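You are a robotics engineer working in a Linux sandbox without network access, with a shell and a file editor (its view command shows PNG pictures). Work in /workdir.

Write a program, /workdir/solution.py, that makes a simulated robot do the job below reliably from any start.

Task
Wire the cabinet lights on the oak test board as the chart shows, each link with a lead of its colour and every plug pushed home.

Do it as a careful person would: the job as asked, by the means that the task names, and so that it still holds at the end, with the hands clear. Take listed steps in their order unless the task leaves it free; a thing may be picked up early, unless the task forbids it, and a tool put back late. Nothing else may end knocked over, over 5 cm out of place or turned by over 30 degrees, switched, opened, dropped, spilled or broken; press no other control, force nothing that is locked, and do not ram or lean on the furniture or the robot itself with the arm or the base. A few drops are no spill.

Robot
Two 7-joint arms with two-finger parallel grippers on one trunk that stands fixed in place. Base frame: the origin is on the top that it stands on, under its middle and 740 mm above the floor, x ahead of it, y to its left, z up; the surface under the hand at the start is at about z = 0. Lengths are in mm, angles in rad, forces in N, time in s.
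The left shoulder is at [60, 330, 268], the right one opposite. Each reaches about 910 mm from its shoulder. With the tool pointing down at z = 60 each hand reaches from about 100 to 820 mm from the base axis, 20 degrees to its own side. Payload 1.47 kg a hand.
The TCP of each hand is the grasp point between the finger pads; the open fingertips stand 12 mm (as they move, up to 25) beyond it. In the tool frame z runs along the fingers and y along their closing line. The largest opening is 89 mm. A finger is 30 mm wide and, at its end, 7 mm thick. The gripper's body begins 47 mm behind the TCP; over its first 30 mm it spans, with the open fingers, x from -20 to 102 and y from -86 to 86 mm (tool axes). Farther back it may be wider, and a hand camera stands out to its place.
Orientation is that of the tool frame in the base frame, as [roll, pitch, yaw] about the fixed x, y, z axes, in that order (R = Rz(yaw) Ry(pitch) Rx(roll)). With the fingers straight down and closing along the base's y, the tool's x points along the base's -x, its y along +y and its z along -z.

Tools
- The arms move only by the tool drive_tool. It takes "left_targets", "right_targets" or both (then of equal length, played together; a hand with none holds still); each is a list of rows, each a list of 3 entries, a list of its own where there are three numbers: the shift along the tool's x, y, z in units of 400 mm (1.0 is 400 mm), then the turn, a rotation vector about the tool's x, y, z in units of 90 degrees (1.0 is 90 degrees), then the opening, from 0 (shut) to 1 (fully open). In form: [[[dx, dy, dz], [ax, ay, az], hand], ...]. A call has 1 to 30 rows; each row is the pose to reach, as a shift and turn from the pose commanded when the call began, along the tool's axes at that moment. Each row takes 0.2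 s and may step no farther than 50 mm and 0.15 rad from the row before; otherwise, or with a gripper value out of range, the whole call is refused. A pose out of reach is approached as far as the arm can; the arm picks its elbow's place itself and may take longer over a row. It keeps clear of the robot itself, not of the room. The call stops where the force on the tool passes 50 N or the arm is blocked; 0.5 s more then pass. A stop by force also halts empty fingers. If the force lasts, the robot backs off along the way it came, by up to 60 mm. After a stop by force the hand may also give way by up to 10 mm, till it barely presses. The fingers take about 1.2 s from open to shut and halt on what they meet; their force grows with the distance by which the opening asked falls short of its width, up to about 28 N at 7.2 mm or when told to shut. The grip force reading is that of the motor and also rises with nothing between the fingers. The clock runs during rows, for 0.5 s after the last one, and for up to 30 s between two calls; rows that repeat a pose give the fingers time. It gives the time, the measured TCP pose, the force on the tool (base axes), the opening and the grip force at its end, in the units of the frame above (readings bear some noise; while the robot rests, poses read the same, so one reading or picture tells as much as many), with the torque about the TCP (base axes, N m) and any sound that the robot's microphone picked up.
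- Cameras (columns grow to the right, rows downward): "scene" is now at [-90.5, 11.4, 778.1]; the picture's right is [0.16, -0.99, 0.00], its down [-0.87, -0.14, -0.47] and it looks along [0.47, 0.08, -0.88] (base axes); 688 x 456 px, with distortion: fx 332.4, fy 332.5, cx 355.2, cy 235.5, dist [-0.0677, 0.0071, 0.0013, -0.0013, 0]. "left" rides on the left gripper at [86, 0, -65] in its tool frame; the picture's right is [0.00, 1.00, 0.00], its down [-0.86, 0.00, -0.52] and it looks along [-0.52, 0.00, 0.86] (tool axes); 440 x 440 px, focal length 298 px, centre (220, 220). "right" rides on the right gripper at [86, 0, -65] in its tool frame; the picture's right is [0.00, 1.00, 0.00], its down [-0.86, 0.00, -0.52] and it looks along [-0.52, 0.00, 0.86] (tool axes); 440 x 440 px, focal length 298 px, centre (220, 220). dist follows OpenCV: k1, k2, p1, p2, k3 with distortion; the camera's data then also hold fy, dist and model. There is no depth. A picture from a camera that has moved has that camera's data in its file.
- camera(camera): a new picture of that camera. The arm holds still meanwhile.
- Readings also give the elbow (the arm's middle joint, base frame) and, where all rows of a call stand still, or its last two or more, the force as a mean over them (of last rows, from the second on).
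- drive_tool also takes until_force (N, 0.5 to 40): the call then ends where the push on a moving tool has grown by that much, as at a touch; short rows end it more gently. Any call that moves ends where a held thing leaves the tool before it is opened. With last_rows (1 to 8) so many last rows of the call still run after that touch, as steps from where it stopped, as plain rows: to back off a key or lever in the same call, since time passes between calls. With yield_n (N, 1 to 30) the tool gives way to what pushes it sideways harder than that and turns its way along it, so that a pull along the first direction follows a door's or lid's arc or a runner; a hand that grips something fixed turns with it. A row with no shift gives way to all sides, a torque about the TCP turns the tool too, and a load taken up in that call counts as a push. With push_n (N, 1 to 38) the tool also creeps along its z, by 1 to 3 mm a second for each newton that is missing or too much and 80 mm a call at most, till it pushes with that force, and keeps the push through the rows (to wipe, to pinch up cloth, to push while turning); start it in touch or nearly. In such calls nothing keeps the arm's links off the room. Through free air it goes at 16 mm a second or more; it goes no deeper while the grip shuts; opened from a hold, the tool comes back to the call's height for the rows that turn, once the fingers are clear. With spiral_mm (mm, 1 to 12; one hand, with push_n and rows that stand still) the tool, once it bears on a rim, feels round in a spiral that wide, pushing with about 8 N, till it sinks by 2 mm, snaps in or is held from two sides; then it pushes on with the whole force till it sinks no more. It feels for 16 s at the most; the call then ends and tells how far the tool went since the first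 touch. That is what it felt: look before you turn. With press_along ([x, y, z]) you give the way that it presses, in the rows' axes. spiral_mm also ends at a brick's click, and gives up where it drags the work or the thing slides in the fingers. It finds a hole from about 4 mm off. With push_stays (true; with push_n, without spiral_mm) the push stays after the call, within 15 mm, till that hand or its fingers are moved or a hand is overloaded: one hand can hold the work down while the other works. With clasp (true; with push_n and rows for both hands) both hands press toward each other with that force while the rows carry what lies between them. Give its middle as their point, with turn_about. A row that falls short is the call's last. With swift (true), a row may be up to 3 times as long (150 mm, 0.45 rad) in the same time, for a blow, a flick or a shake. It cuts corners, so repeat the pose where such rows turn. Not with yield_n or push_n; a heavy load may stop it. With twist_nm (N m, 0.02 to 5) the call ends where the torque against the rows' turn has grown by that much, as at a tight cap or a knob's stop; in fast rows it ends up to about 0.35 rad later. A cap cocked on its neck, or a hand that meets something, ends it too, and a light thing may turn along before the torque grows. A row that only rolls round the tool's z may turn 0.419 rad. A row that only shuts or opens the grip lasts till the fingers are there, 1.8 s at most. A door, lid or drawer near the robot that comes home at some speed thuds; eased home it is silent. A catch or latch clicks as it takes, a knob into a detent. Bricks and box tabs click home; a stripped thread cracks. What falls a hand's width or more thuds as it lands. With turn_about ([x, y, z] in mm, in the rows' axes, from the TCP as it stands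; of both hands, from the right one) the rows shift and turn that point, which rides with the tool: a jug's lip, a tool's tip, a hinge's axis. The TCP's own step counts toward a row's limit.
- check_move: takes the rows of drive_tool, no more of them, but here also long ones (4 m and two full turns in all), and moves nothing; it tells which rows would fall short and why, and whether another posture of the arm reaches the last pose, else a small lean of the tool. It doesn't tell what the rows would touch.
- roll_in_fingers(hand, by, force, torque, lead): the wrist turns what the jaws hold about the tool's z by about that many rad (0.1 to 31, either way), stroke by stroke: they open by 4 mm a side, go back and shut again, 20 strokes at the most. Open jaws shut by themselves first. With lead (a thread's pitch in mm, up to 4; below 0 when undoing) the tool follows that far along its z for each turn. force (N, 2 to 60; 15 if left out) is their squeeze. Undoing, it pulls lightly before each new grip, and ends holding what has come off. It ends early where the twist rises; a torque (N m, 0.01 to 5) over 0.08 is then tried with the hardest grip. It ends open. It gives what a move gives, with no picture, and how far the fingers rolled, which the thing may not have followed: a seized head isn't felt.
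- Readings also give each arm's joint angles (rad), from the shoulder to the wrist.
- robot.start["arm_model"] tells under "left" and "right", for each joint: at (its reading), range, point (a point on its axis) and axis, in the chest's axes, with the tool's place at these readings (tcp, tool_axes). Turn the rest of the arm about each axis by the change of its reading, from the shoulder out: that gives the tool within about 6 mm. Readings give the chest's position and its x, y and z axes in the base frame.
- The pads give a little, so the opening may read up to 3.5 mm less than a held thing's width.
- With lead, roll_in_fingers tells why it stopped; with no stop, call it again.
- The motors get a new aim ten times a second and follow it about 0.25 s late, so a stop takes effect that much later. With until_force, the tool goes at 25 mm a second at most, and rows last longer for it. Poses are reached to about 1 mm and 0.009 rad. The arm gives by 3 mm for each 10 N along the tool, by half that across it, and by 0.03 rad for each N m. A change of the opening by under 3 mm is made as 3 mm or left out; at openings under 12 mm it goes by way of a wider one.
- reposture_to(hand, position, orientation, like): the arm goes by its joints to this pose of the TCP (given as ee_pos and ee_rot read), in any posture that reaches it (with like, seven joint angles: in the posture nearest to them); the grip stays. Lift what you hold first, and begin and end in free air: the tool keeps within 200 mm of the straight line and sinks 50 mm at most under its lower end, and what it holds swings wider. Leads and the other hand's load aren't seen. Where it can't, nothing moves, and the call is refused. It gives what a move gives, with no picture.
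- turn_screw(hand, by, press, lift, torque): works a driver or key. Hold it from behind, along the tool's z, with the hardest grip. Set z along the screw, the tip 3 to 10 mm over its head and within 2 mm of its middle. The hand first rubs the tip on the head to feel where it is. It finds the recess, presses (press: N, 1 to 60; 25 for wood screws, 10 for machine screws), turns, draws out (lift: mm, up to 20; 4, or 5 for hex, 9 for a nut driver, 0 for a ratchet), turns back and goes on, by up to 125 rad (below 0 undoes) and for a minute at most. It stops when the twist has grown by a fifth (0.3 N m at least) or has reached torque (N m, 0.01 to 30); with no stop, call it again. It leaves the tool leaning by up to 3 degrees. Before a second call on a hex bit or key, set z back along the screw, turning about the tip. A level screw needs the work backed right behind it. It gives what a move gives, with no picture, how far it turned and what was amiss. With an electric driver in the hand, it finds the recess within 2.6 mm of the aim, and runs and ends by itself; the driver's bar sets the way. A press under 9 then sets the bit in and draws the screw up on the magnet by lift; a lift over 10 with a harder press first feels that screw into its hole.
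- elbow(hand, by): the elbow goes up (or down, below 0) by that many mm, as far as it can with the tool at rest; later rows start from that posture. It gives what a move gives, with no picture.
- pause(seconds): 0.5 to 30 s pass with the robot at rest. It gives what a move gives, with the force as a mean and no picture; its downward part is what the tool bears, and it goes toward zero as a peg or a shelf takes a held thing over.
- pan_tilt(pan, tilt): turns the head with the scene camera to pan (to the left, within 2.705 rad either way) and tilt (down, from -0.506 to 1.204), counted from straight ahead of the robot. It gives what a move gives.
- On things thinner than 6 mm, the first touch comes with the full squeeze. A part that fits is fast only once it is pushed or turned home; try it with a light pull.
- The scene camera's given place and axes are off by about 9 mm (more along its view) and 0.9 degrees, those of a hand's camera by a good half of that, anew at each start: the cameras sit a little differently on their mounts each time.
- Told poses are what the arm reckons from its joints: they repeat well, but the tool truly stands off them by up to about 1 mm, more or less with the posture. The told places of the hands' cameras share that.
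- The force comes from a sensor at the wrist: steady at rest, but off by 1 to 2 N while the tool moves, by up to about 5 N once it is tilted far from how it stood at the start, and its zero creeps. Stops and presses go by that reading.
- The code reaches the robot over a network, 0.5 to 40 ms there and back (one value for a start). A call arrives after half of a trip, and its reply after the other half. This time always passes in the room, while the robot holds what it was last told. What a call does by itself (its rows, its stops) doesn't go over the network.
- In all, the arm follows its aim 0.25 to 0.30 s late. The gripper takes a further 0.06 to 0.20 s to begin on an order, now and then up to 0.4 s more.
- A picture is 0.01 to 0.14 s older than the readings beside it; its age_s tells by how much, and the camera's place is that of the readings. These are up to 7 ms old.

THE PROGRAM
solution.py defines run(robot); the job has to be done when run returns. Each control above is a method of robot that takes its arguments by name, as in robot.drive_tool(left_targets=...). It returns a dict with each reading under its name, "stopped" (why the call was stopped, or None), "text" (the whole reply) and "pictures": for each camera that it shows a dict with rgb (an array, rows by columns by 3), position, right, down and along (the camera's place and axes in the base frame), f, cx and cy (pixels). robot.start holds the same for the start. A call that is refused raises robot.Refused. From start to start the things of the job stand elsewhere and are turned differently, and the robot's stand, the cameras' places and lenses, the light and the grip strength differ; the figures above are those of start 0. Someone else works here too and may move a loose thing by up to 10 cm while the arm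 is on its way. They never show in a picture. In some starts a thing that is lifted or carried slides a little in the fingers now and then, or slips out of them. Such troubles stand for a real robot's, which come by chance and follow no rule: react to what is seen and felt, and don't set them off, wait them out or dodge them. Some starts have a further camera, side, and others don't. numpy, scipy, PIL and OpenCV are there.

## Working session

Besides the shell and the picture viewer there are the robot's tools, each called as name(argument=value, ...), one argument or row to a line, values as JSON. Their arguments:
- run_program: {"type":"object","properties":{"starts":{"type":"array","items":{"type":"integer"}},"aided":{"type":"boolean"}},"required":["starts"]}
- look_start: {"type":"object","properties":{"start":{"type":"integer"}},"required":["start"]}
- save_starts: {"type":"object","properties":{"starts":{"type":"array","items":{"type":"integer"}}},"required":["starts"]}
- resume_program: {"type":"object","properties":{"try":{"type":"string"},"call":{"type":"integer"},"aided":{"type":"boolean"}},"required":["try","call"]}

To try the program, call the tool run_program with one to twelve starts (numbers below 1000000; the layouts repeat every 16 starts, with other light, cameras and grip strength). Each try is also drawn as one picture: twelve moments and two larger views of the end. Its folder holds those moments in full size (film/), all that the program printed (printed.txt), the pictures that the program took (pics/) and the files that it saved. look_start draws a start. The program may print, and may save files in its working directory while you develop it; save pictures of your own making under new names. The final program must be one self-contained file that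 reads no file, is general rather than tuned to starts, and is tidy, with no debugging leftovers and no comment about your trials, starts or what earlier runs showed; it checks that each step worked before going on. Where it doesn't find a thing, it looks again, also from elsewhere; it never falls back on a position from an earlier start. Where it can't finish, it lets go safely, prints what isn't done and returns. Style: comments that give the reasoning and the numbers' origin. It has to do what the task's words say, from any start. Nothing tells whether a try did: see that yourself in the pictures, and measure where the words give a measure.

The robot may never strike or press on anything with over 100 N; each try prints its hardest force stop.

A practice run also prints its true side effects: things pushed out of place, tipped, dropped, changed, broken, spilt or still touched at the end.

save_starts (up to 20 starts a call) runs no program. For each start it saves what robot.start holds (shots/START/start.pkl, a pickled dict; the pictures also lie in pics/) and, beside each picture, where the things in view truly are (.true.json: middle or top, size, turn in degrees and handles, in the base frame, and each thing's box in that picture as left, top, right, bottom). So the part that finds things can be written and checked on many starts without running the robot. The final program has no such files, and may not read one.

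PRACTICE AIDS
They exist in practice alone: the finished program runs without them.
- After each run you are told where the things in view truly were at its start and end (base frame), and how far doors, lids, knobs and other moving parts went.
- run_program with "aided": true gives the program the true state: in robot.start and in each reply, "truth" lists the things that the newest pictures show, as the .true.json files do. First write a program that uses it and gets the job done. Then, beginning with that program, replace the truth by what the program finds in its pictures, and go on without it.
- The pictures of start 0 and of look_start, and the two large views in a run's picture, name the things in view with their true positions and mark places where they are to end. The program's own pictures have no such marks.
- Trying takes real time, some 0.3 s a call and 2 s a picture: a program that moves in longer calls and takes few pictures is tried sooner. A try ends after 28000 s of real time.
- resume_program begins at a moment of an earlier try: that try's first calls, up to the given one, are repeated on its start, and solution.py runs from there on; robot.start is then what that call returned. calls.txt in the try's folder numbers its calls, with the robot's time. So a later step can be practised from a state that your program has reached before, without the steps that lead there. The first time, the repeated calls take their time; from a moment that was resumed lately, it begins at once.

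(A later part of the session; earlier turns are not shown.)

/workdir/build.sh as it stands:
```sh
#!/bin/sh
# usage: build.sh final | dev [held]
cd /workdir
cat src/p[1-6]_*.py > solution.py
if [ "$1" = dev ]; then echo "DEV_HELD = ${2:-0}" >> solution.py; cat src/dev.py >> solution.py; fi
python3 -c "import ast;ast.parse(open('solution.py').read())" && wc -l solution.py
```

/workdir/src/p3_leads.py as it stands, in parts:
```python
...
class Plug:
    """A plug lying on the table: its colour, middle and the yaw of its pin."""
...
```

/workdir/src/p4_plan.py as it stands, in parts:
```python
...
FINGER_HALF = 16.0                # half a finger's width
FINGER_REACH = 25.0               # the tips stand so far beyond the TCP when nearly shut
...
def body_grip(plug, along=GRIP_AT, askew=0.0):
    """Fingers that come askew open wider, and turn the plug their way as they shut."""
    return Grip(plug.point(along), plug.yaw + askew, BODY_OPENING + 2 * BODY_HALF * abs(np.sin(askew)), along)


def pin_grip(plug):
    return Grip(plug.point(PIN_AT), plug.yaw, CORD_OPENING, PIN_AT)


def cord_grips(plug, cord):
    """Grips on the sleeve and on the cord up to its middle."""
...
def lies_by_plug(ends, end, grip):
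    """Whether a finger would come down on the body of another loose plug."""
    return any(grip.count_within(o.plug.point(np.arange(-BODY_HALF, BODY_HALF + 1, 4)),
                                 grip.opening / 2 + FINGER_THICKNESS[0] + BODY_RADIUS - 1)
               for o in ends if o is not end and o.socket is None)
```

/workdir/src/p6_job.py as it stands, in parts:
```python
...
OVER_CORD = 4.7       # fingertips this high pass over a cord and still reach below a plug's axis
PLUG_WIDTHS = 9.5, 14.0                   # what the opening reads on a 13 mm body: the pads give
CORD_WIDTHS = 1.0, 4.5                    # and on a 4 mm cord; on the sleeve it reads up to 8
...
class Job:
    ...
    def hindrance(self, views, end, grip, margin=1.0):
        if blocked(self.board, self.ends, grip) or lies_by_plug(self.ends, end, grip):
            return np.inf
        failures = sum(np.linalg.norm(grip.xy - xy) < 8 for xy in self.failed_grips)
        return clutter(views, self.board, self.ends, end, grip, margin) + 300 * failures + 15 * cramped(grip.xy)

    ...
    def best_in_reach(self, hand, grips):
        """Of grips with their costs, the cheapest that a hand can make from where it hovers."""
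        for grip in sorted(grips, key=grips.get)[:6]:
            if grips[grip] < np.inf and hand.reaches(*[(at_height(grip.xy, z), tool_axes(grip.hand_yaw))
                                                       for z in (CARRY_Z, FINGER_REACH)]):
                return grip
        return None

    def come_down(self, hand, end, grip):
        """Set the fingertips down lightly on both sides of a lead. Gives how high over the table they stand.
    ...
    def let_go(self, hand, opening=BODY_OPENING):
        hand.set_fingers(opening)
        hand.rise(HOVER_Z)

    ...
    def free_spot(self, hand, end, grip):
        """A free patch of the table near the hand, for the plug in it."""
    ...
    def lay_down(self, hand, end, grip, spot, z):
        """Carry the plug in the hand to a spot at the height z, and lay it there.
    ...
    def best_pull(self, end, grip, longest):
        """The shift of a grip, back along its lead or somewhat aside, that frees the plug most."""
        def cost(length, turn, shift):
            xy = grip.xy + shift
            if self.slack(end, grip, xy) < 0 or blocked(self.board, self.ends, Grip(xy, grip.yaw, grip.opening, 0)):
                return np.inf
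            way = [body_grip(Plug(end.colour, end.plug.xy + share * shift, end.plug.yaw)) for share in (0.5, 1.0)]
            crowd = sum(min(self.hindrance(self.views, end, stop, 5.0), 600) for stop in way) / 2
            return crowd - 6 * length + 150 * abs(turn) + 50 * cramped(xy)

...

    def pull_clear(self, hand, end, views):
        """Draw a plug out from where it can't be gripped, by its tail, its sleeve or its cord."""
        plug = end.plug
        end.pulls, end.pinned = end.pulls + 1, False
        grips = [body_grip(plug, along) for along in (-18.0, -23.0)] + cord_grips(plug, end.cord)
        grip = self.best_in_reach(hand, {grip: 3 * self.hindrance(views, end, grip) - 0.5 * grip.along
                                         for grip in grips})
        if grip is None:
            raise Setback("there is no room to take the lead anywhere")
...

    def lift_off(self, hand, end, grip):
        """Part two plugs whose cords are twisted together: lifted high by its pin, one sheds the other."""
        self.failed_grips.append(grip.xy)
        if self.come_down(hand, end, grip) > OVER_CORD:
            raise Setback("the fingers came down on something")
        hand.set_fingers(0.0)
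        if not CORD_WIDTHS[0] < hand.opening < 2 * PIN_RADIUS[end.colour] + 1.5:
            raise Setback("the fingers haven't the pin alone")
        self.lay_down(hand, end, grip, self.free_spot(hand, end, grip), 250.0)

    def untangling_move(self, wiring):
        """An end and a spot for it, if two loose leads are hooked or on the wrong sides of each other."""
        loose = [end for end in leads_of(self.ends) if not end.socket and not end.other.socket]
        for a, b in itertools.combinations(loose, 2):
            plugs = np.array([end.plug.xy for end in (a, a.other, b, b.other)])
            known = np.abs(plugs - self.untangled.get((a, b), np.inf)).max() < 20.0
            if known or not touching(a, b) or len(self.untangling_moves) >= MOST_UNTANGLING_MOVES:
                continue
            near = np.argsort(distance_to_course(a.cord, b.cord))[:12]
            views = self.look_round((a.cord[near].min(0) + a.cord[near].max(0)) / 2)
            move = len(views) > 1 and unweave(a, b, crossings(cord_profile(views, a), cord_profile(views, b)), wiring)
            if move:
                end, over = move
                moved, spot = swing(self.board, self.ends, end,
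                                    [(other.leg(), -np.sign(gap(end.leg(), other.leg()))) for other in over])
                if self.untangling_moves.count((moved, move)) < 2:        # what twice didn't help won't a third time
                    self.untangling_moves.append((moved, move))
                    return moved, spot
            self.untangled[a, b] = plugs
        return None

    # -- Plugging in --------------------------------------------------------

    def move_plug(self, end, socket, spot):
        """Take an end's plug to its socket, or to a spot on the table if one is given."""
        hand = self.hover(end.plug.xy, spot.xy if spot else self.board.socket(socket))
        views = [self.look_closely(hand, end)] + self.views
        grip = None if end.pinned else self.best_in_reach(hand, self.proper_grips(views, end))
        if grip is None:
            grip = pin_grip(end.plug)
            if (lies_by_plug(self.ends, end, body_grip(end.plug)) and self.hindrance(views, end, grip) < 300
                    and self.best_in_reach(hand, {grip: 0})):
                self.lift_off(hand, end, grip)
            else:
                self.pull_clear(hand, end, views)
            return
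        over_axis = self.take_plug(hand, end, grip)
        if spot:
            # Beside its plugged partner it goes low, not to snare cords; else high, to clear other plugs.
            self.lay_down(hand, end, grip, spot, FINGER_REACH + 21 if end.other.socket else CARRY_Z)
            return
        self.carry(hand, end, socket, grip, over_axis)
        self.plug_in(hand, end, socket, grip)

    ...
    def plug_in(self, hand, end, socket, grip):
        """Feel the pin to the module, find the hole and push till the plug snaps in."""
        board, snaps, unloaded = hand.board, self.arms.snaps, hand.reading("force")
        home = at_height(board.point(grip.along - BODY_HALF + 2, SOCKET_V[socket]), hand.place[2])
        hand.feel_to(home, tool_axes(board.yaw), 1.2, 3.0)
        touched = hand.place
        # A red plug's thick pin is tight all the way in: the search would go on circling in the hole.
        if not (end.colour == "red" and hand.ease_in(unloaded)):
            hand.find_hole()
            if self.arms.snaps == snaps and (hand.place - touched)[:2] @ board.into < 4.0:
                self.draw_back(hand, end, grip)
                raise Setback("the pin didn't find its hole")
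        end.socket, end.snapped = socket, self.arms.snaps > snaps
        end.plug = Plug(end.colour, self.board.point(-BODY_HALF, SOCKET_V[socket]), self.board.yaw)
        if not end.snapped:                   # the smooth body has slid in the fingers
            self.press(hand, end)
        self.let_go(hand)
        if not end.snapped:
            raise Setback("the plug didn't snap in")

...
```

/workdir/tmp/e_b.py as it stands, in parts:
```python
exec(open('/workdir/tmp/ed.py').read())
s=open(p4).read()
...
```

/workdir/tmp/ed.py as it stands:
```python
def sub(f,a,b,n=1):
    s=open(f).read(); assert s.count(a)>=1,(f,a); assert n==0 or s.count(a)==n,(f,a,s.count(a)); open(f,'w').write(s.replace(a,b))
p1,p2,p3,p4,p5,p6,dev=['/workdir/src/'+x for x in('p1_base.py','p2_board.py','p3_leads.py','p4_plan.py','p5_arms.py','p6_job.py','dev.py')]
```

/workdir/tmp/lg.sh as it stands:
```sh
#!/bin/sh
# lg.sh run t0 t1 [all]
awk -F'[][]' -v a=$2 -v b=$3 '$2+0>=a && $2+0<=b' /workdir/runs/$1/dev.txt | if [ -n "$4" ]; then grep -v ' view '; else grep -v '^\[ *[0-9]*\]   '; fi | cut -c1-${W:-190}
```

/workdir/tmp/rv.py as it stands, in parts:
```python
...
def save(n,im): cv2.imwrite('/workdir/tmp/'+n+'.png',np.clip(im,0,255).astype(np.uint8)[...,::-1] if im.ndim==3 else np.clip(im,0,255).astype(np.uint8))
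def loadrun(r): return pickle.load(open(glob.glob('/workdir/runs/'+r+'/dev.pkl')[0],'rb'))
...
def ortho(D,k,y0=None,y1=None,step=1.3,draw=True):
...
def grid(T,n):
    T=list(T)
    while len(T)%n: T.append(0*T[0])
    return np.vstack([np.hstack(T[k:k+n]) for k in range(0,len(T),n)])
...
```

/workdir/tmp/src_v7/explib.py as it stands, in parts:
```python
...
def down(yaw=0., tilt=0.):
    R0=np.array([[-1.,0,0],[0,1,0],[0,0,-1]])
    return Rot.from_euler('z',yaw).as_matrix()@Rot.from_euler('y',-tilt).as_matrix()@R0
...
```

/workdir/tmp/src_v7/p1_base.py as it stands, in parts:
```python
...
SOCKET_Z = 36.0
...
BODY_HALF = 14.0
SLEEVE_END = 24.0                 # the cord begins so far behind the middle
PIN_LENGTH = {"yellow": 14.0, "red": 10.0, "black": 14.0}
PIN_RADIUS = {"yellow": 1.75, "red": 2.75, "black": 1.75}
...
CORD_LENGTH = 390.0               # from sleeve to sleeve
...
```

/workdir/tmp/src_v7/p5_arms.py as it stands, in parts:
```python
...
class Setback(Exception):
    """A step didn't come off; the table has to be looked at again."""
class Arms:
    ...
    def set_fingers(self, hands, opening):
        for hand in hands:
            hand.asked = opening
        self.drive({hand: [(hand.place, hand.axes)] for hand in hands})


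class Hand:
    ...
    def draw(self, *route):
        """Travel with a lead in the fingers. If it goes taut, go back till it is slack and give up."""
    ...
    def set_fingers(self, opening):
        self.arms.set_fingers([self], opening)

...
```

resume_program(
  try="037_start250",
  call=536,
)

```text
start 250: the program ran to its end; ended at 1107 s after 122 calls; force stops 0; side effects: none; picture: runs/038_start250/film.png
truly, at the start (base frame, mm): yellow lead middle [332.0, 289.0, 3.0]; yellow plug middle [445.0, 240.0, 7.0], turned -128.0 degrees; yellow plug middle [409.0, 192.0, 7.0], turned -128.0 degrees; red lead middle [315.0, 81.0, 3.0]; red plug middle [427.0, 128.0, 7.0], turned -82.0 degrees; red plug middle [436.0, 69.0, 7.0], turned -82.0 degrees; red lead middle [345.0, -81.0, 3.0]; red plug middle [439.0, -4.0, 7.0], turned -65.0 degrees; red plug middle [465.0, -58.0, 7.0], turned -65.0 degrees; black lead middle [309.0, -181.0, 3.0]; black plug middle [417.0, -121.0, 7.0], turned -75.0 degrees; black plug middle [432.0, -179.0, 7.0], turned -75.0 degrees; black lead middle [334.0, -311.0, 4.0]; black plug middle [428.0, -232.0, 6.0], turned -64.0 degrees; black plug middle [455.0, -285.0, 6.0], turned -61.0 degrees; black lead middle [311.0, -332.0, 6.0]
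truly, at the end (base frame, mm): yellow lead middle [373.0, 226.0, 19.0]; yellow plug middle [478.0, 340.0, 36.0], turned -90.0 degrees; yellow plug middle [478.0, 111.0, 36.0], turned -90.0 degrees; red lead middle [363.0, 133.0, 18.0]; red plug middle [476.0, 205.0, 36.0], turned -90.0 degrees; red plug middle [476.0, 65.0, 36.0], turned -90.0 degrees; red lead middle [365.0, -64.0, 18.0]; red plug middle [476.0, 19.0, 36.0], turned -90.0 degrees; red plug middle [476.0, -149.0, 36.0], turned -90.0 degrees; black lead middle [362.0, -127.0, 18.0]; black plug middle [478.0, -65.0, 36.0], turned -90.0 degrees; black plug middle [478.0, -193.0, 36.0], turned -90.0 degrees; black lead middle [373.0, -343.0, 20.0]; black plug middle [462.0, -231.0, 17.0], turned -64.0 degrees; black plug middle [477.0, -368.0, 36.0], turned -90.0 degrees; black lead middle [375.0, -355.0, 21.0]
Setback: SPLITTER 3: the plug didn't snap in.
The plug in SPLITTER 3 is not home.
Setback: the fingers have no plug between them.
Not done. Sockets still empty: SPLITTER 3.
plugged 11 surveys 6 t 1107 real 1172
```

```bash
cd /workdir; W=170 tmp/lg.sh 038_start250 0 2000 | grep -v -e REPOST -e CAL; ls runs/038_start250/pics | grep scene.png; python3 - <<'E'
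exec(open('/workdir/tmp/rv.py').read().split("if __name__")[0])
D=loadrun('038_start250')
T=[ortho(D,k,-100,-600,draw=False) for k in range(6)]
h,w=T[0].shape[:2]
for f in sorted(glob.glob('/workdir/runs/038_start250/pics/*scene.png'))[-3:]:
    T.append(cv2.resize(cv2.imread(f)[100:400,330:688,::-1],(w,h)).astype(np.float32))
save('a',grid(T,3))
E
```

```text
[  890] SURVEY 0 b9(342,-300,71|0.75) b11(325,-302,104|0.59)
[  890] MOVE b11 -> SPLITTER 3 call 23
[  896] CLOSE [324.6, -291.5] 89.8 0.96 hindrance 999
[  896] LIFT OFF
[  903] DOWN right [324.7, -260.5] 89.8 along 31.0 open 16 height -0.1
[  933] LAID [316.1, -260.8]
[  935] SURVEY 1 b9(313,-240,45|1.01) b11(328,-253,6|0.91)
[  935] MOVE b11 -> SPLITTER 3 call 42
[  940] CLOSE [326.0, -252.5] 8.6 0.97 hindrance 999
[  940] LIFT OFF
[  944] DOWN right [356.6, -247.8] 8.6 along 31.0 open 16 height -0.4
[  974] LAID [371.3, -232.4]
[  976] SURVEY 2 b9(328,-259,135|1.09) b11(373,-229,-1|1.20)
[  976] MOVE b11 -> PARK call 61
[  980] CLOSE [371.4, -228.0] -2.6 1.20 hindrance 0.0
[  984] DOWN right [363.4, -227.1] -2.6 along -8.0 open 23 height -0.2
[  986] TOOK over 18.3 opening 12.0
[  999] LAID [437.9, -324.4]
[ 1001] SURVEY 3 b9(336,-266,131|1.25) b11(447,-322,-26|1.22)
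[ 1001] MOVE b11 -> SPLITTER 3 call 75
[ 1006] CLOSE [444.3, -320.8] -25.1 1.17 hindrance 0.0
[ 1010] DOWN right [437.1, -317.4] -25.1 along -8.0 open 23 height -0.3
[ 1012] TOOK over 18.2 opening 12.9
[ 1051] PRESSED SPLITTER 3 right u -35.4 opening 6.7 
[ 1056] PRINT Setback: SPLITTER 3: the plug didn't snap in.
[ 1058] SURVEY 4 b9(342,-254,139|1.23)
[ 1058] PRINT The plug in SPLITTER 3 is not home.
[ 1058] UNPLUG SPLITTER 3
[ 1065] PRINT Setback: the fingers have no plug between them.
[ 1076] SURVEY 5 b9(343,-254,139|1.23) b11(464,-285,-4|1.22)
[ 1076] MOVE b9 -> SPLITTER 2 call 110
[ 1080] CLOSE [342.9, -254.3] 141.3 1.31 hindrance 0.0
[ 1088] DOWN right [347.8, -260.0] 118.4 along -8.0 open 34 height -0.6
[ 1089] TOOK over 18.5 opening 12.9
[ 1107] PLUGGED SPLITTER 2 right
[ 1107] PRINT Not done. Sockets still empty: SPLITTER 3.
623_scene.png
625_scene.png
627_scene.png
642_scene.png
644_scene.png
646_scene.png
```

View /workdir/tmp/a.png

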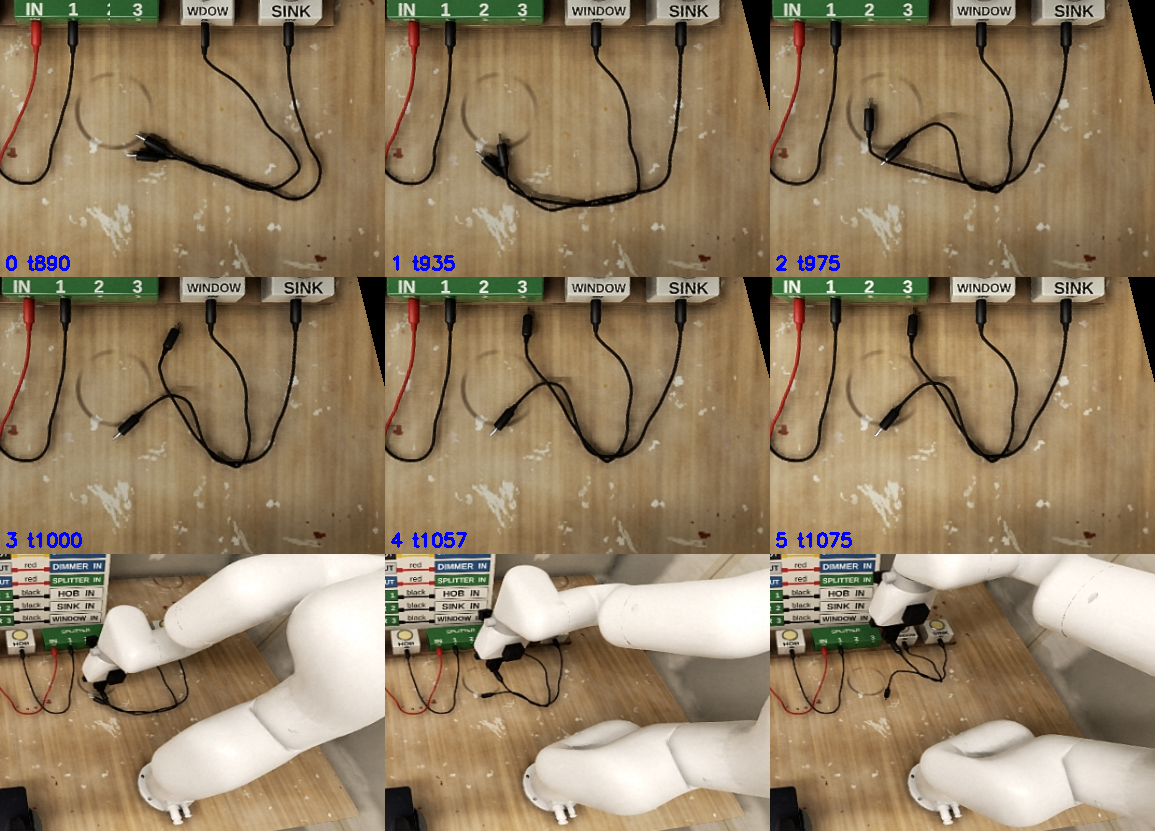

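```bash
cd /workdir; W=260 tmp/lg.sh 038_start250 1005 1066 all; W=260 tmp/lg.sh 036_start250 1060 1096 all;  W=260 tmp/lg.sh 038_start250 1086 1108 all
```

```text
[ 1006]   shift [-6.0, 3.0]
[ 1006] CLOSE [444.3, -320.8] -25.1 1.17 hindrance 0.0
[ 1006]   #79 6  r [436.6, -317.4, 45.7] F[0.0, -0.8, 0.2] op23.2 el [-327]  
[ 1007]   shift [0.0, 0.0]
[ 1007]   #81 13 {'until_force': 3.0} r [437.1, -317.6, 24.7] F[0.1, -0.6, 0.7] op23.2 el [-325] stopped in row 13 (right hand): touch 
[ 1010] DOWN right [437.1, -317.4] -25.1 along -8.0 open 23 height -0.3
[ 1010]   #82 1  r [437.1, -317.6, 24.7] F[0.2, -0.7, 0.7] op12.9 el [-325]  
[ 1012] TOOK over 18.2 opening 12.9
[ 1012]   #83 11 {'until_force': 7.0} r [442.5, -282.4, 53.6] F[0.0, -0.3, -0.2] op12.9 el [-321]  
[ 1018]   #84 20 {'until_force': 3.0} r [454.8, -282.7, 53.2] F[-0.5, -0.5, 0.1] op12.9 el [-320] stopped in row 14 (right hand): touch 
[ 1021]   #85 10 {'push_n': 25.0, 'press_along': [1, 0, 0], 'spiral_mm': 5.0} r [460.4, -282.8, 62.9] F[-1.5, -0.8, -0.7] op12.9 el [-319] stopped in row 10 (right hand): it sank and bears again, or is held from two sides ['the right tool went since the first 
[ 1036]   #86 1  r [460.5, -282.8, 63.0] F[0.0, -0.8, 0.2] op18.5 el [-319]  
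[ 1036]   #87 6 {'until_force': 4.0} r [438.0, -282.8, 39.4] F[0.0, -0.5, 0.4] op18.5 el [-319]  
[ 1038]   #88 1  r [437.7, -283.0, 39.4] F[-0.2, -0.2, 0.4] op12.3 el [-319]  
[ 1040]   #89 1  r [437.7, -283.0, 39.3] F[-0.3, -0.5, 0.0] op17.9 el [-319]  
[ 1041]   #90 1 {'until_force': 4.0} r [432.8, -282.5, 38.9] F[-0.3, -0.5, 0.3] op17.9 el [-320]  
[ 1042]   #91 1  r [432.5, -282.5, 38.4] F[0.4, -0.7, 0.3] op12.0 el [-320]  
[ 1043]   #92 1  r [432.5, -282.5, 38.4] F[0.3, -0.6, 0.1] op17.9 el [-320]  
[ 1045]   #93 2 {'until_force': 4.0} r [425.6, -282.6, 39.5] F[0.1, -0.7, 0.0] op17.9 el [-321]  
[ 1046]   #94 1  r [425.5, -282.5, 39.4] F[-0.3, -0.7, 0.2] op6.7 el [-321]  
[ 1047]   #95 15 {'push_n': 22.0, 'press_along': [1, 0, 0], 'yield_n': 1.0} r [450.6, -280.6, 62.0] F[-9.3, -0.2, 10.8] op6.7 el [-320]  
[ 1051] PRESSED SPLITTER 3 right u -35.4 opening 6.7 
[ 1051]   #96 1  r [450.2, -280.6, 62.2] F[0.0, -0.6, 0.1] op22.7 el [-320]  
[ 1053]   #97 3 {'until_force': 5.0} r [453.2, -281.0, 112.0] F[0.2, -0.3, 0.4] op22.7 el [-324]  
[ 1055]   #98 1 {'until_force': 5.0} r [449.8, -280.5, 115.4] F[0.1, -0.8, 0.2] op22.7 el [-323]  
[ 1056] PRINT Setback: SPLITTER 3: the plug didn't snap in.
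[ 1056]   #99 7  l [331.7, 150.2, 340.2] F[0.1, 0.3, 0.0] op88.8 r [330.6, -300.8, 339.7] F[0.0, -0.7, 0.3] op88.8 el [362, -352]  
[ 1058] SURVEY 4 b9(342,-254,139|1.23)
[ 1058] PRINT The plug in SPLITTER 3 is not home.
[ 1058] UNPLUG SPLITTER 3
[ 1058]   #102 8  l [331.7, 150.3, 340.3] F[0.3, 0.4, 0.1] op88.8 r [464.5, -282.0, 80.1] F[0.0, -0.9, 0.3] op22.7 el [362, -321]  
[ 1062]   #103 5 {'until_force': 4.0} r [463.9, -283.1, 54.6] F[-0.2, -0.6, 0.2] op22.7 el [-319]  
[ 1064]   #104 1  r [463.8, -283.1, 54.4] F[0.2, -0.7, 0.4] op0.0 el [-319]  
[ 1065] PRINT Setback: the fingers have no plug between them.
[ 1065]   #105 1  r [463.8, -283.1, 54.4] F[0.2, -1.0, 0.4] op22.7 el [-319]  
[ 1066]   #106 4 {'until_force': 5.0} r [464.1, -283.4, 115.6] F[0.1, -0.5, 0.1] op22.7 el [-325]  
[ 1060]   shift [-1.0, -0.5]
[ 1060] CLOSE [411.9, -217.8] 95.0 0.98 hindrance 38.25
[ 1060]   #652 15  r [413.4, -226.6, 46.2] F[0.0, -0.6, 0.5] op22.7 el [-308]  
[ 1064]   shift [-0.5, -0.0]
[ 1064]   #654 13 {'until_force': 3.0} r [412.2, -225.5, 24.6] F[-0.2, -0.5, 1.0] op22.7 el [-295] stopped in row 12 (right hand): touch 
[ 1067] DOWN right [412.1, -225.8] 95.0 along -8.0 open 23 height -0.4
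[ 1067]   #655 1  r [411.7, -225.5, 24.5] F[0.1, -0.9, 0.5] op12.0 el [-295]  
[ 1068] TOOK over 18.0 opening 12.0
[ 1068]   #656 19 {'until_force': 7.0} r [442.1, -238.5, 54.4] F[0.1, -0.8, 0.4] op12.0 el [-305]  
[ 1076]   #657 20 {'until_force': 3.0} r [454.5, -238.6, 54.2] F[-0.1, -0.7, 0.6] op12.0 el [-301] stopped in row 13 (right hand): touch 
[ 1079]   #658 10 {'push_n': 25.0, 'press_along': [1, 0, 0], 'spiral_mm': 5.0} r [462.0, -238.4, 56.0] F[-1.4, -0.6, 0.1] op12.0 el [-299] stopped in row 10 (right hand): it sank and bears again, or is held from two sides ['the right tool went since the first 
[ 1082]   #659 1  r [462.1, -238.4, 56.0] F[0.2, -0.5, 0.4] op17.6 el [-299]  
[ 1082]   #660 5 {'until_force': 4.0} r [437.7, -238.3, 39.4] F[0.3, -1.1, 0.3] op17.6 el [-301]  
[ 1084]   #661 1  r [437.8, -238.5, 39.3] F[0.6, -1.4, 0.6] op7.3 el [-301]  
[ 1085]   #662 15 {'push_n': 22.0, 'press_along': [1, 0, 0], 'yield_n': 1.0} r [438.2, -238.7, 37.7] F[-22.6, -0.4, 1.8] op7.3 el [-298]  
[ 1089] PRESSED SPLITTER 2 right u -47.9 opening 7.3 
[ 1089]   #663 1  r [438.1, -238.7, 38.0] F[0.0, -0.7, 0.0] op22.7 el [-299]  
[ 1090]   #664 4 {'until_force': 5.0} r [449.8, -238.6, 120.7] F[0.1, -0.8, 0.4] op22.7 el [-325]  
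[ 1094]   #665 1 {'until_force': 5.0} r [438.8, -238.7, 115.7] F[0.1, -1.3, 0.2] op22.7 el [-326]  
[ 1095] PRINT Setback: SPLITTER 2: the plug didn't snap in.
[ 1095]   #666 7  l [331.6, 149.8, 339.6] F[-0.1, 0.2, 0.0] op88.8 r [330.1, -300.0, 340.5] F[-0.4, -1.0, 0.4] op88.8 el [346, -412]  
[ 1088] DOWN right [347.8, -260.0] 118.4 along -8.0 open 34 height -0.6
[ 1088]   #117 1  r [348.1, -259.8, 25.0] F[1.1, -0.4, 2.4] op12.9 el [-334]  
[ 1089] TOOK over 18.5 opening 12.9
[ 1089]   #118 22 {'until_force': 7.0} r [441.5, -238.2, 53.5] F[-0.1, -1.1, 0.2] op12.9 el [-309]  
[ 1097]   #119 21 {'until_force': 3.0} r [453.3, -238.1, 54.0] F[0.2, -0.8, 0.4] op12.9 el [-308] stopped in row 12 (right hand): touch 
[ 1100]   #120 10 {'push_n': 25.0, 'press_along': [1, 0, 0], 'spiral_mm': 5.0} r [466.6, -238.1, 54.7] F[-1.0, -1.1, 0.9] op12.9 el [-304] stopped in row 10 (right hand): it sank and bears again, or is held from two sides ['the right tool went since the first 
[ 1103]   #121 1  r [466.7, -238.1, 54.7] F[0.0, -1.0, 0.3] op22.4 el [-304]  
[ 1104]   #122 4 {'until_force': 5.0} r [467.3, -238.3, 115.3] F[0.3, -1.2, 0.6] op22.4 el [-317]  
[ 1107] PLUGGED SPLITTER 2 right
[ 1107] PRINT Not done. Sockets still empty: SPLITTER 3.
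```

```bash
cd /workdir; cat > tmp/e_c.py <<'E'
exec(open('/workdir/tmp/ed.py').read())
s=open(p6).read()
a=s.index('    def pull_clear('); b=s.index('    def untangling_move(')
s=s[:a]+'''    def lift_off(self, hand, end, grip):
        """Part two plugs whose cords are twisted together: lifted high by its pin, one sheds the other."""
        self.failed_grips.append(grip.xy)
        if self.come_down(hand, end, grip) > OVER_CORD:
            raise Setback("the fingers came down on something")
        hand.set_fingers(0.0)
        if not CORD_WIDTHS[0] < hand.opening < 2 * PIN_RADIUS[end.colour] + 1.5:
            raise Setback("the fingers haven't the pin alone")
        self.lay_down(hand, end, grip, self.free_spot(hand, end, grip), SOCKET_Z + CORD_LENGTH / 2)

    def pull_clear(self, hand, end, views):
        """Draw a plug out from where it can't be gripped, by its pin, its tail, its sleeve or its cord."""
        plug = end.plug
        paired, grip = lies_by_plug(self.ends, end, body_grip(plug)), pin_grip(plug)
        end.pulls, end.pinned = end.pulls + 1, False
        if paired and self.hindrance(views, end, grip) < 300 and self.best_in_reach(hand, {grip: 0}):
            self.lift_off(hand, end, grip)
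            return
        # Two that lie together may as well be drawn back together, to where their pins are free.
        grips = [body_grip(plug, along) for along in (-18.0, -23.0)] + cord_grips(plug, end.cord)
        grip = self.best_in_reach(hand, {grip: (0.3 if paired else 3) * self.hindrance(views, end, grip) - grip.along / 2
                                         for grip in grips})
        if grip is None:
            raise Setback("there is no room to take the lead anywhere")
        self.failed_grips.append(grip.xy)
        near_plug = grip.along > -SLEEVE_END - FINGER_HALF - 5
        if self.come_down(hand, end, grip) > (OVER_CORD + 1.0 if near_plug else 2.0):
            raise Setback("the fingers came down on something")
        hand.set_fingers(0.0)
        if not CORD_WIDTHS[0] < hand.opening < (PLUG_WIDTHS if near_plug or paired else CORD_WIDTHS)[1]:
            raise Setback("the fingers haven't the lead alone")
        rigid = near_plug and hand.opening > CORD_WIDTHS[1]
        if not rigid and not paired and end.pulls % 2 == 0:
            # Drawn along the table, it stays under what it is caught in. Hanging, it comes down on top.
            hanging = BODY_HALF + PIN_LENGTH[end.colour] - grip.along
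            self.lay_down(hand, end, grip, self.free_spot(hand, end, grip), FINGER_REACH + hanging)
            return
        shift = self.best_pull(end, grip, 35.0 if rigid else 65.0 + 15 * min(end.setbacks, 3))
        start, axes = hand.place, hand.axes
        hand.draw((start + [0, 0, 5.0], axes), (start + np.r_[shift, 5.0], axes))
        plug.xy = plug.xy + shift
        if rigid:
            self.lay_down(hand, end, grip, self.free_spot(hand, end, grip), FINGER_REACH + 21)
        else:
            self.let_go(hand, grip.opening)

'''+s[b:]
open(p6,'w').write(s)
sub(p6,'''            grip = pin_grip(end.plug)
            if (lies_by_plug(self.ends, end, body_grip(end.plug)) and self.hindrance(views, end, grip) < 300
                    and self.best_in_reach(hand, {grip: 0})):
                self.lift_off(hand, end, grip)
            else:
                self.pull_clear(hand, end, views)
''','''            self.pull_clear(hand, end, views)
''')
sub(p6,'''            if self.arms.snaps == snaps and (hand.place - touched)[:2] @ board.into < 4.0:
''','''            # A plug that has only tipped in the fingers lets the hand go on too, but more up or down.
            *shift, rise = hand.place - touched
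            if self.arms.snaps == snaps and board.into @ shift < max(4.0, abs(rise)):
''')
sub(p6,'''            way = [body_grip(Plug(end.colour, end.plug.xy + share * shift, end.plug.yaw)) for share in (0.5, 1.0)]
''','''            way = [body_grip(Plug(end.colour, end.plug.xy + share * shift, end.plug.yaw)) for share in (0.5, 1.0)]
''')
E
python3 tmp/e_c.py; W=150 tmp/lg.sh 028_start202 400 900 | grep -e SURVEY -e MOVE | cut -c1-130 | head -40; python3 tmp/mkres.py 9 037_start250:4 036_start250:16:11 036_start250:37
```

```text
[  406] SURVEY 10 y0(442,241,-37|1.19) y1(404,194,-37|1.15) r2(462,-55,19|1.27) r3(436,-3,25|1.15) r5(425,131,6|1.04) b6(433,-96,1
[  406] MOVE r3 -> DIMMER OUT call 340
[  437] SURVEY 11 y0(441,241,-36|1.18) y1(404,194,-37|1.12) r2(462,-57,18|1.27) r5(424,131,6|1.04) b6(432,-95,12|1.10) b7(415,-85,
[  437] MOVE b9 -> SINK IN call 355
[  469] SURVEY 12 y0(441,241,-37|1.18) y1(404,193,-37|1.12) r2(462,-57,18|1.26) r5(424,131,6|1.05) b6(432,-95,12|1.10) b7(415,-85,
[  469] MOVE b11 -> WINDOW IN call 372
[  501] SURVEY 13 y0(441,241,-36|1.19) y1(404,193,-37|1.14) r2(462,-57,18|1.26) r5(424,131,6|1.05) b6(432,-95,12|1.10) b7(415,-85,
[  501] MOVE y0 -> SENSOR OUT call 387
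[  533] SURVEY 14 y1(404,192,-37|1.13) r2(463,-57,18|1.26) r5(425,131,6|1.04) b6(432,-95,15|1.09) b7(415,-86,39|0.98) b8(411,-196,
[  533] MOVE b10 -> SPLITTER 3 call 402
[  563] SURVEY 15 y1(404,192,-37|1.14) r2(462,-57,18|1.27) r5(425,131,6|1.05) b6(432,-95,15|1.10) b7(415,-86,39|0.98) b8(415,-201,
[  563] MOVE b8 -> SPLITTER 2 call 418
[  594] SURVEY 16 y1(404,192,-37|1.15) r2(462,-57,18|1.27) r5(425,131,6|1.05) b6(433,-95,15|1.09) b7(414,-86,39|0.97)
[  594] MOVE y1 -> PARK call 433
[  622] SURVEY 17 y1(440,294,0|1.11) r2(462,-57,18|1.26) r5(425,131,6|1.05) b6(432,-95,12|1.08) b7(415,-86,40|0.95)
[  622] MOVE r5 -> DRIVER OUT call 447
[  653] SURVEY 18 y1(440,294,1|1.12) r2(462,-57,18|1.25) b6(432,-95,12|1.10) b7(415,-85,38|0.97)
[  653] MOVE y1 -> DIMMER SENSOR call 462
[  687] SURVEY 19 r2(462,-57,18|1.26) b6(432,-95,15|1.09) b7(415,-86,38|0.94)
[  687] MOVE r2 -> PARK call 477
[  713] SURVEY 20 r2(440,-24,0|1.15) b6(433,-95,15|1.07) b7(418,-84,32|0.99)
[  713] MOVE b6 -> SPLITTER 1 call 491
[  736] SURVEY 21 r2(440,-24,0|1.15) b6(392,-127,28|1.01) b7(376,-124,51|0.94)
[  736] MOVE b6 -> SPLITTER 1 call 504
[  758] SURVEY 22 r2(440,-24,0|1.13) b6(394,-170,47|0.87) b7(373,-168,60|0.93)
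[  758] MOVE r2 -> SPLITTER IN call 517
[  791] SURVEY 23 b6(394,-170,45|0.90) b7(372,-168,61|0.98)
[  791] MOVE b7 -> HOB IN call 532
[  826] SURVEY 24 b6(394,-169,36|0.93) b7(371,-167,57|0.96)
[  826] MOVE b6 -> SPLITTER 1 call 549
[  848] SURVEY 25 b6(379,-221,45|0.89) b7(361,-217,63|0.90)
[  848] MOVE b7 -> HOB IN call 562
[  870] SURVEY 26 b6(356,-287,45|0.87) b7(323,-288,63|1.02)
[  870] MOVE b6 -> HOB IN call 575
[  890] SURVEY 27 b6(358,-290,17|0.80) b7(322,-286,63|1.03)
1961 solution.py
037_start250:4 681.3 )
[  681] MOVE b11 -> SPLITTER 3 call 84
036_start250:16:11 530.4 3|1.18)
[  530] MOVE b9 -> PARK call 359
036_start250:37 1147.8 SURVEY 37 
[ 1148]   #696
```

resume_program(
  try="036_start250",
  call=359,
)

```text
start 250: the program ran to its end; ended at 720 s after 105 calls; force stops 0; side effects: none; picture: runs/039_start250/film.png
truly, at the start (base frame, mm): yellow lead middle [332.0, 289.0, 3.0]; yellow plug middle [445.0, 240.0, 7.0], turned -128.0 degrees; yellow plug middle [409.0, 192.0, 7.0], turned -128.0 degrees; red lead middle [315.0, 81.0, 3.0]; red plug middle [427.0, 128.0, 7.0], turned -82.0 degrees; red plug middle [436.0, 69.0, 7.0], turned -82.0 degrees; red lead middle [345.0, -81.0, 3.0]; red plug middle [439.0, -4.0, 7.0], turned -65.0 degrees; red plug middle [465.0, -58.0, 7.0], turned -65.0 degrees; black lead middle [309.0, -181.0, 3.0]; black plug middle [417.0, -121.0, 7.0], turned -75.0 degrees; black plug middle [432.0, -179.0, 7.0], turned -75.0 degrees; black lead middle [334.0, -311.0, 4.0]; black plug middle [428.0, -232.0, 6.0], turned -64.0 degrees; black plug middle [455.0, -285.0, 6.0], turned -61.0 degrees; black lead middle [311.0, -332.0, 6.0]
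truly, at the end (base frame, mm): yellow lead middle [373.0, 226.0, 19.0]; yellow plug middle [478.0, 340.0, 36.0], turned -90.0 degrees; yellow plug middle [478.0, 111.0, 36.0], turned -90.0 degrees; red lead middle [363.0, 133.0, 18.0]; red plug middle [476.0, 205.0, 36.0], turned -90.0 degrees; red plug middle [476.0, 65.0, 36.0], turned -90.0 degrees; red lead middle [365.0, -64.0, 19.0]; red plug middle [476.0, 19.0, 36.0], turned -90.0 degrees; red plug middle [476.0, -149.0, 36.0], turned -90.0 degrees; black lead middle [362.0, -127.0, 18.0]; black plug middle [478.0, -65.0, 36.0], turned -90.0 degrees; black plug middle [478.0, -193.0, 36.0], turned -90.0 degrees; black lead middle [360.0, -325.0, 18.0]; black plug middle [478.0, -281.0, 36.0], turned -90.0 degrees; black plug middle [478.0, -368.0, 36.0], turned -90.0 degrees; black lead middle [373.0, -354.0, 21.0]
All links are plugged as the chart shows.
plugged 12 surveys 7 t 720 real 359
```

resume_program(
  try="037_start250",
  call=443,
)

```text
start 250: the program ran to its end; ended at 841 s after 82 calls; force stops 0; side effects: none; picture: runs/040_start250/film.png
truly, at the start (base frame, mm): yellow lead middle [332.0, 289.0, 3.0]; yellow plug middle [445.0, 240.0, 7.0], turned -128.0 degrees; yellow plug middle [409.0, 192.0, 7.0], turned -128.0 degrees; red lead middle [315.0, 81.0, 3.0]; red plug middle [427.0, 128.0, 7.0], turned -82.0 degrees; red plug middle [436.0, 69.0, 7.0], turned -82.0 degrees; red lead middle [345.0, -81.0, 3.0]; red plug middle [439.0, -4.0, 7.0], turned -65.0 degrees; red plug middle [465.0, -58.0, 7.0], turned -65.0 degrees; black lead middle [309.0, -181.0, 3.0]; black plug middle [417.0, -121.0, 7.0], turned -75.0 degrees; black plug middle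 [432.0, -179.0, 7.0], turned -75.0 degrees; black lead middle [334.0, -311.0, 4.0]; black plug middle [428.0, -232.0, 6.0], turned -64.0 degrees; black plug middle [455.0, -285.0, 6.0], turned -61.0 degrees; black lead middle [311.0, -332.0, 6.0]
truly, at the end (base frame, mm): yellow lead middle [373.0, 226.0, 19.0]; yellow plug middle [478.0, 340.0, 36.0], turned -90.0 degrees; yellow plug middle [478.0, 111.0, 36.0], turned -90.0 degrees; red lead middle [363.0, 133.0, 18.0]; red plug middle [476.0, 205.0, 36.0], turned -90.0 degrees; red plug middle [476.0, 65.0, 36.0], turned -90.0 degrees; red lead middle [365.0, -64.0, 18.0]; red plug middle [476.0, 19.0, 36.0], turned -90.0 degrees; red plug middle [476.0, -149.0, 36.0], turned -90.0 degrees; black lead middle [362.0, -127.0, 18.0]; black plug middle [478.0, -65.0, 36.0], turned -90.0 degrees; black plug middle [478.0, -193.0, 36.0], turned -90.0 degrees; black lead middle [376.0, -337.0, 17.0]; black plug middle [478.0, -237.0, 36.0], turned -90.0 degrees; black plug middle [477.0, -368.0, 36.0], turned -90.0 degrees; black lead middle [372.0, -359.0, 21.0]
All links are plugged as the chart shows.
plugged 12 surveys 6 t 841 real 436
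```

resume_program(
  try="036_start250",
  call=695,
)

```text
start 250: the program ran to its end; ended at 1178 s after 20 calls; force stops 0; side effects: none; picture: runs/041_start250/film.png
truly, at the start (base frame, mm): yellow lead middle [332.0, 289.0, 3.0]; yellow plug middle [445.0, 240.0, 7.0], turned -128.0 degrees; yellow plug middle [409.0, 192.0, 7.0], turned -128.0 degrees; red lead middle [315.0, 81.0, 3.0]; red plug middle [427.0, 128.0, 7.0], turned -82.0 degrees; red plug middle [436.0, 69.0, 7.0], turned -82.0 degrees; red lead middle [345.0, -81.0, 3.0]; red plug middle [439.0, -4.0, 7.0], turned -65.0 degrees; red plug middle [465.0, -58.0, 7.0], turned -65.0 degrees; black lead middle [309.0, -181.0, 3.0]; black plug middle [417.0, -121.0, 7.0], turned -75.0 degrees; black plug middle [432.0, -179.0, 7.0], turned -75.0 degrees; black lead middle [334.0, -311.0, 4.0]; black plug middle [428.0, -232.0, 6.0], turned -64.0 degrees; black plug middle [455.0, -285.0, 6.0], turned -61.0 degrees; black lead middle [311.0, -332.0, 6.0]
truly, at the end (base frame, mm): yellow lead middle [373.0, 226.0, 19.0]; yellow plug middle [478.0, 340.0, 36.0], turned -90.0 degrees; yellow plug middle [478.0, 111.0, 36.0], turned -90.0 degrees; red lead middle [363.0, 133.0, 18.0]; red plug middle [476.0, 205.0, 36.0], turned -90.0 degrees; red plug middle [476.0, 65.0, 36.0], turned -90.0 degrees; red lead middle [365.0, -64.0, 18.0]; red plug middle [476.0, 19.0, 36.0], turned -90.0 degrees; red plug middle [476.0, -149.0, 36.0], turned -90.0 degrees; black lead middle [362.0, -127.0, 18.0]; black plug middle [478.0, -65.0, 36.0], turned -90.0 degrees; black plug middle [478.0, -193.0, 36.0], turned -90.0 degrees; black lead middle [385.0, -347.0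, 20.0]; black plug middle [478.0, -237.0, 36.0], turned -90.0 degrees; black plug middle [477.0, -368.0, 36.0], turned -90.0 degrees; black lead middle [389.0, -384.0, 26.0]
All links are plugged as the chart shows.
plugged 12 surveys 2 t 1178 real 979
```

```bash
cd /workdir; for r in 039 040 041; do echo $r; W=130 tmp/lg.sh ${r}_start250 0 3000 | grep -v -e REPOST -e CAL -e CLOSE -e TOOK; done
```

```text
039
[  554] SURVEY 0 r2(442,-27,0|1.27) b7(439,-109,-1|1.32) b9(412,-202,56|1.17) b11(419,-235,45|1.18)
[  554] MOVE b9 -> PARK call 17
[  565] DOWN right [401.4, -206.6] 56.8 along -8.0 open 23 height -0.1
[  575] LAID [395.1, -190.9]
[  578] SURVEY 1 r2(441,-27,0|1.28) b7(439,-109,-1|1.32) b9(403,-191,62|1.14) b11(419,-237,44|1.18)
[  578] MOVE b11 -> SPLITTER 3 call 31
[  589] DOWN right [408.1, -241.5] 45.0 along -8.0 open 23 height -0.3
[  608] PLUGGED SPLITTER 3 right
[  610] SURVEY 2 r2(442,-27,0|1.27) b7(439,-109,-1|1.32) b9(403,-193,61|1.13)
[  610] MOVE b9 -> SPLITTER 2 call 46
[  621] DOWN right [393.5, -199.0] 61.4 along -8.0 open 23 height -0.3
[  640] PLUGGED SPLITTER 2 right
[  642] SURVEY 3 r2(442,-27,0|1.28) b7(439,-109,-1|1.32)
[  642] MOVE b7 -> SPLITTER 1 call 61
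[  651] DOWN right [432.3, -109.8] 0.9 along -8.0 open 23 height -0.6
[  671] PLUGGED SPLITTER 1 right
[  673] SURVEY 4 r2(442,-26,0|1.27)
[  673] MOVE r2 -> SPLITTER IN call 76
[  684] DOWN right [435.3, -27.1] 1.7 along -8.0 open 23 height -0.7
[  712] PLUGGED SPLITTER IN right
[  714] SURVEY 5 
[  720] SURVEY 6 
[  720] PRINT All links are plugged as the chart shows.
040
[  705] SURVEY 0 b9(450,-345,23|1.11) b11(439,-325,46|1.13)
[  705] MOVE b9 -> PARK call 17
[  711] PULL CLEAR
[  715] DOWN right [409.4, -362.1] 29.7 along -44.0 open 16 height 3.6
[  716] PULL [-65.0, -1.2]
[  727] SURVEY 1 b9(390,-335,31|0.90) b11(381,-320,55|1.00)
[  727] MOVE b11 -> PARK call 30
[  732] PULL CLEAR
[  732] LIFT OFF
[  738] DOWN right [397.8, -296.2] 53.1 along 31.0 open 16 height -0.2
[  764] LAID [371.0, -295.8]
[  766] SURVEY 2 b9(366,-264,28|1.19) b11(378,-296,15|1.15)
[  766] MOVE b11 -> SPLITTER 3 call 44
[  775] DOWN right [369.0, -296.3] 15.0 along -8.0 open 23 height 0.0
[  793] PLUGGED SPLITTER 3 right
[  795] SURVEY 3 b9(418,-236,58|1.11)
[  795] MOVE b9 -> SPLITTER 2 call 59
[  805] DOWN right [411.0, -243.1] 55.1 along -8.0 open 23 height -0.2
[  826] PRESSED SPLITTER 2 right u -41.0 opening 7.6 SNAP
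[  832] PLUGGED SPLITTER 2 right
[  834] SURVEY 4 
[  841] SURVEY 5 
[  841] PRINT All links are plugged as the chart shows.
041
[ 1172] SURVEY 0 
[ 1178] SURVEY 1 
[ 1178] PRINT All links are plugged as the chart shows.
```

```bash
cd /workdir; python3 - <<'E'
exec(open('/workdir/tmp/rv.py').read().split("if __name__")[0])
D=loadrun('040_start250')
T=[ortho(D,k,-150,-520,step=0.75,draw=False)[:400] for k in range(5)]
T.append(ortho(loadrun('041_start250'),0,-150,-520,step=0.75,draw=False)[:400])
save('a',grid(T,3))
E
```

```text
(no output)
```

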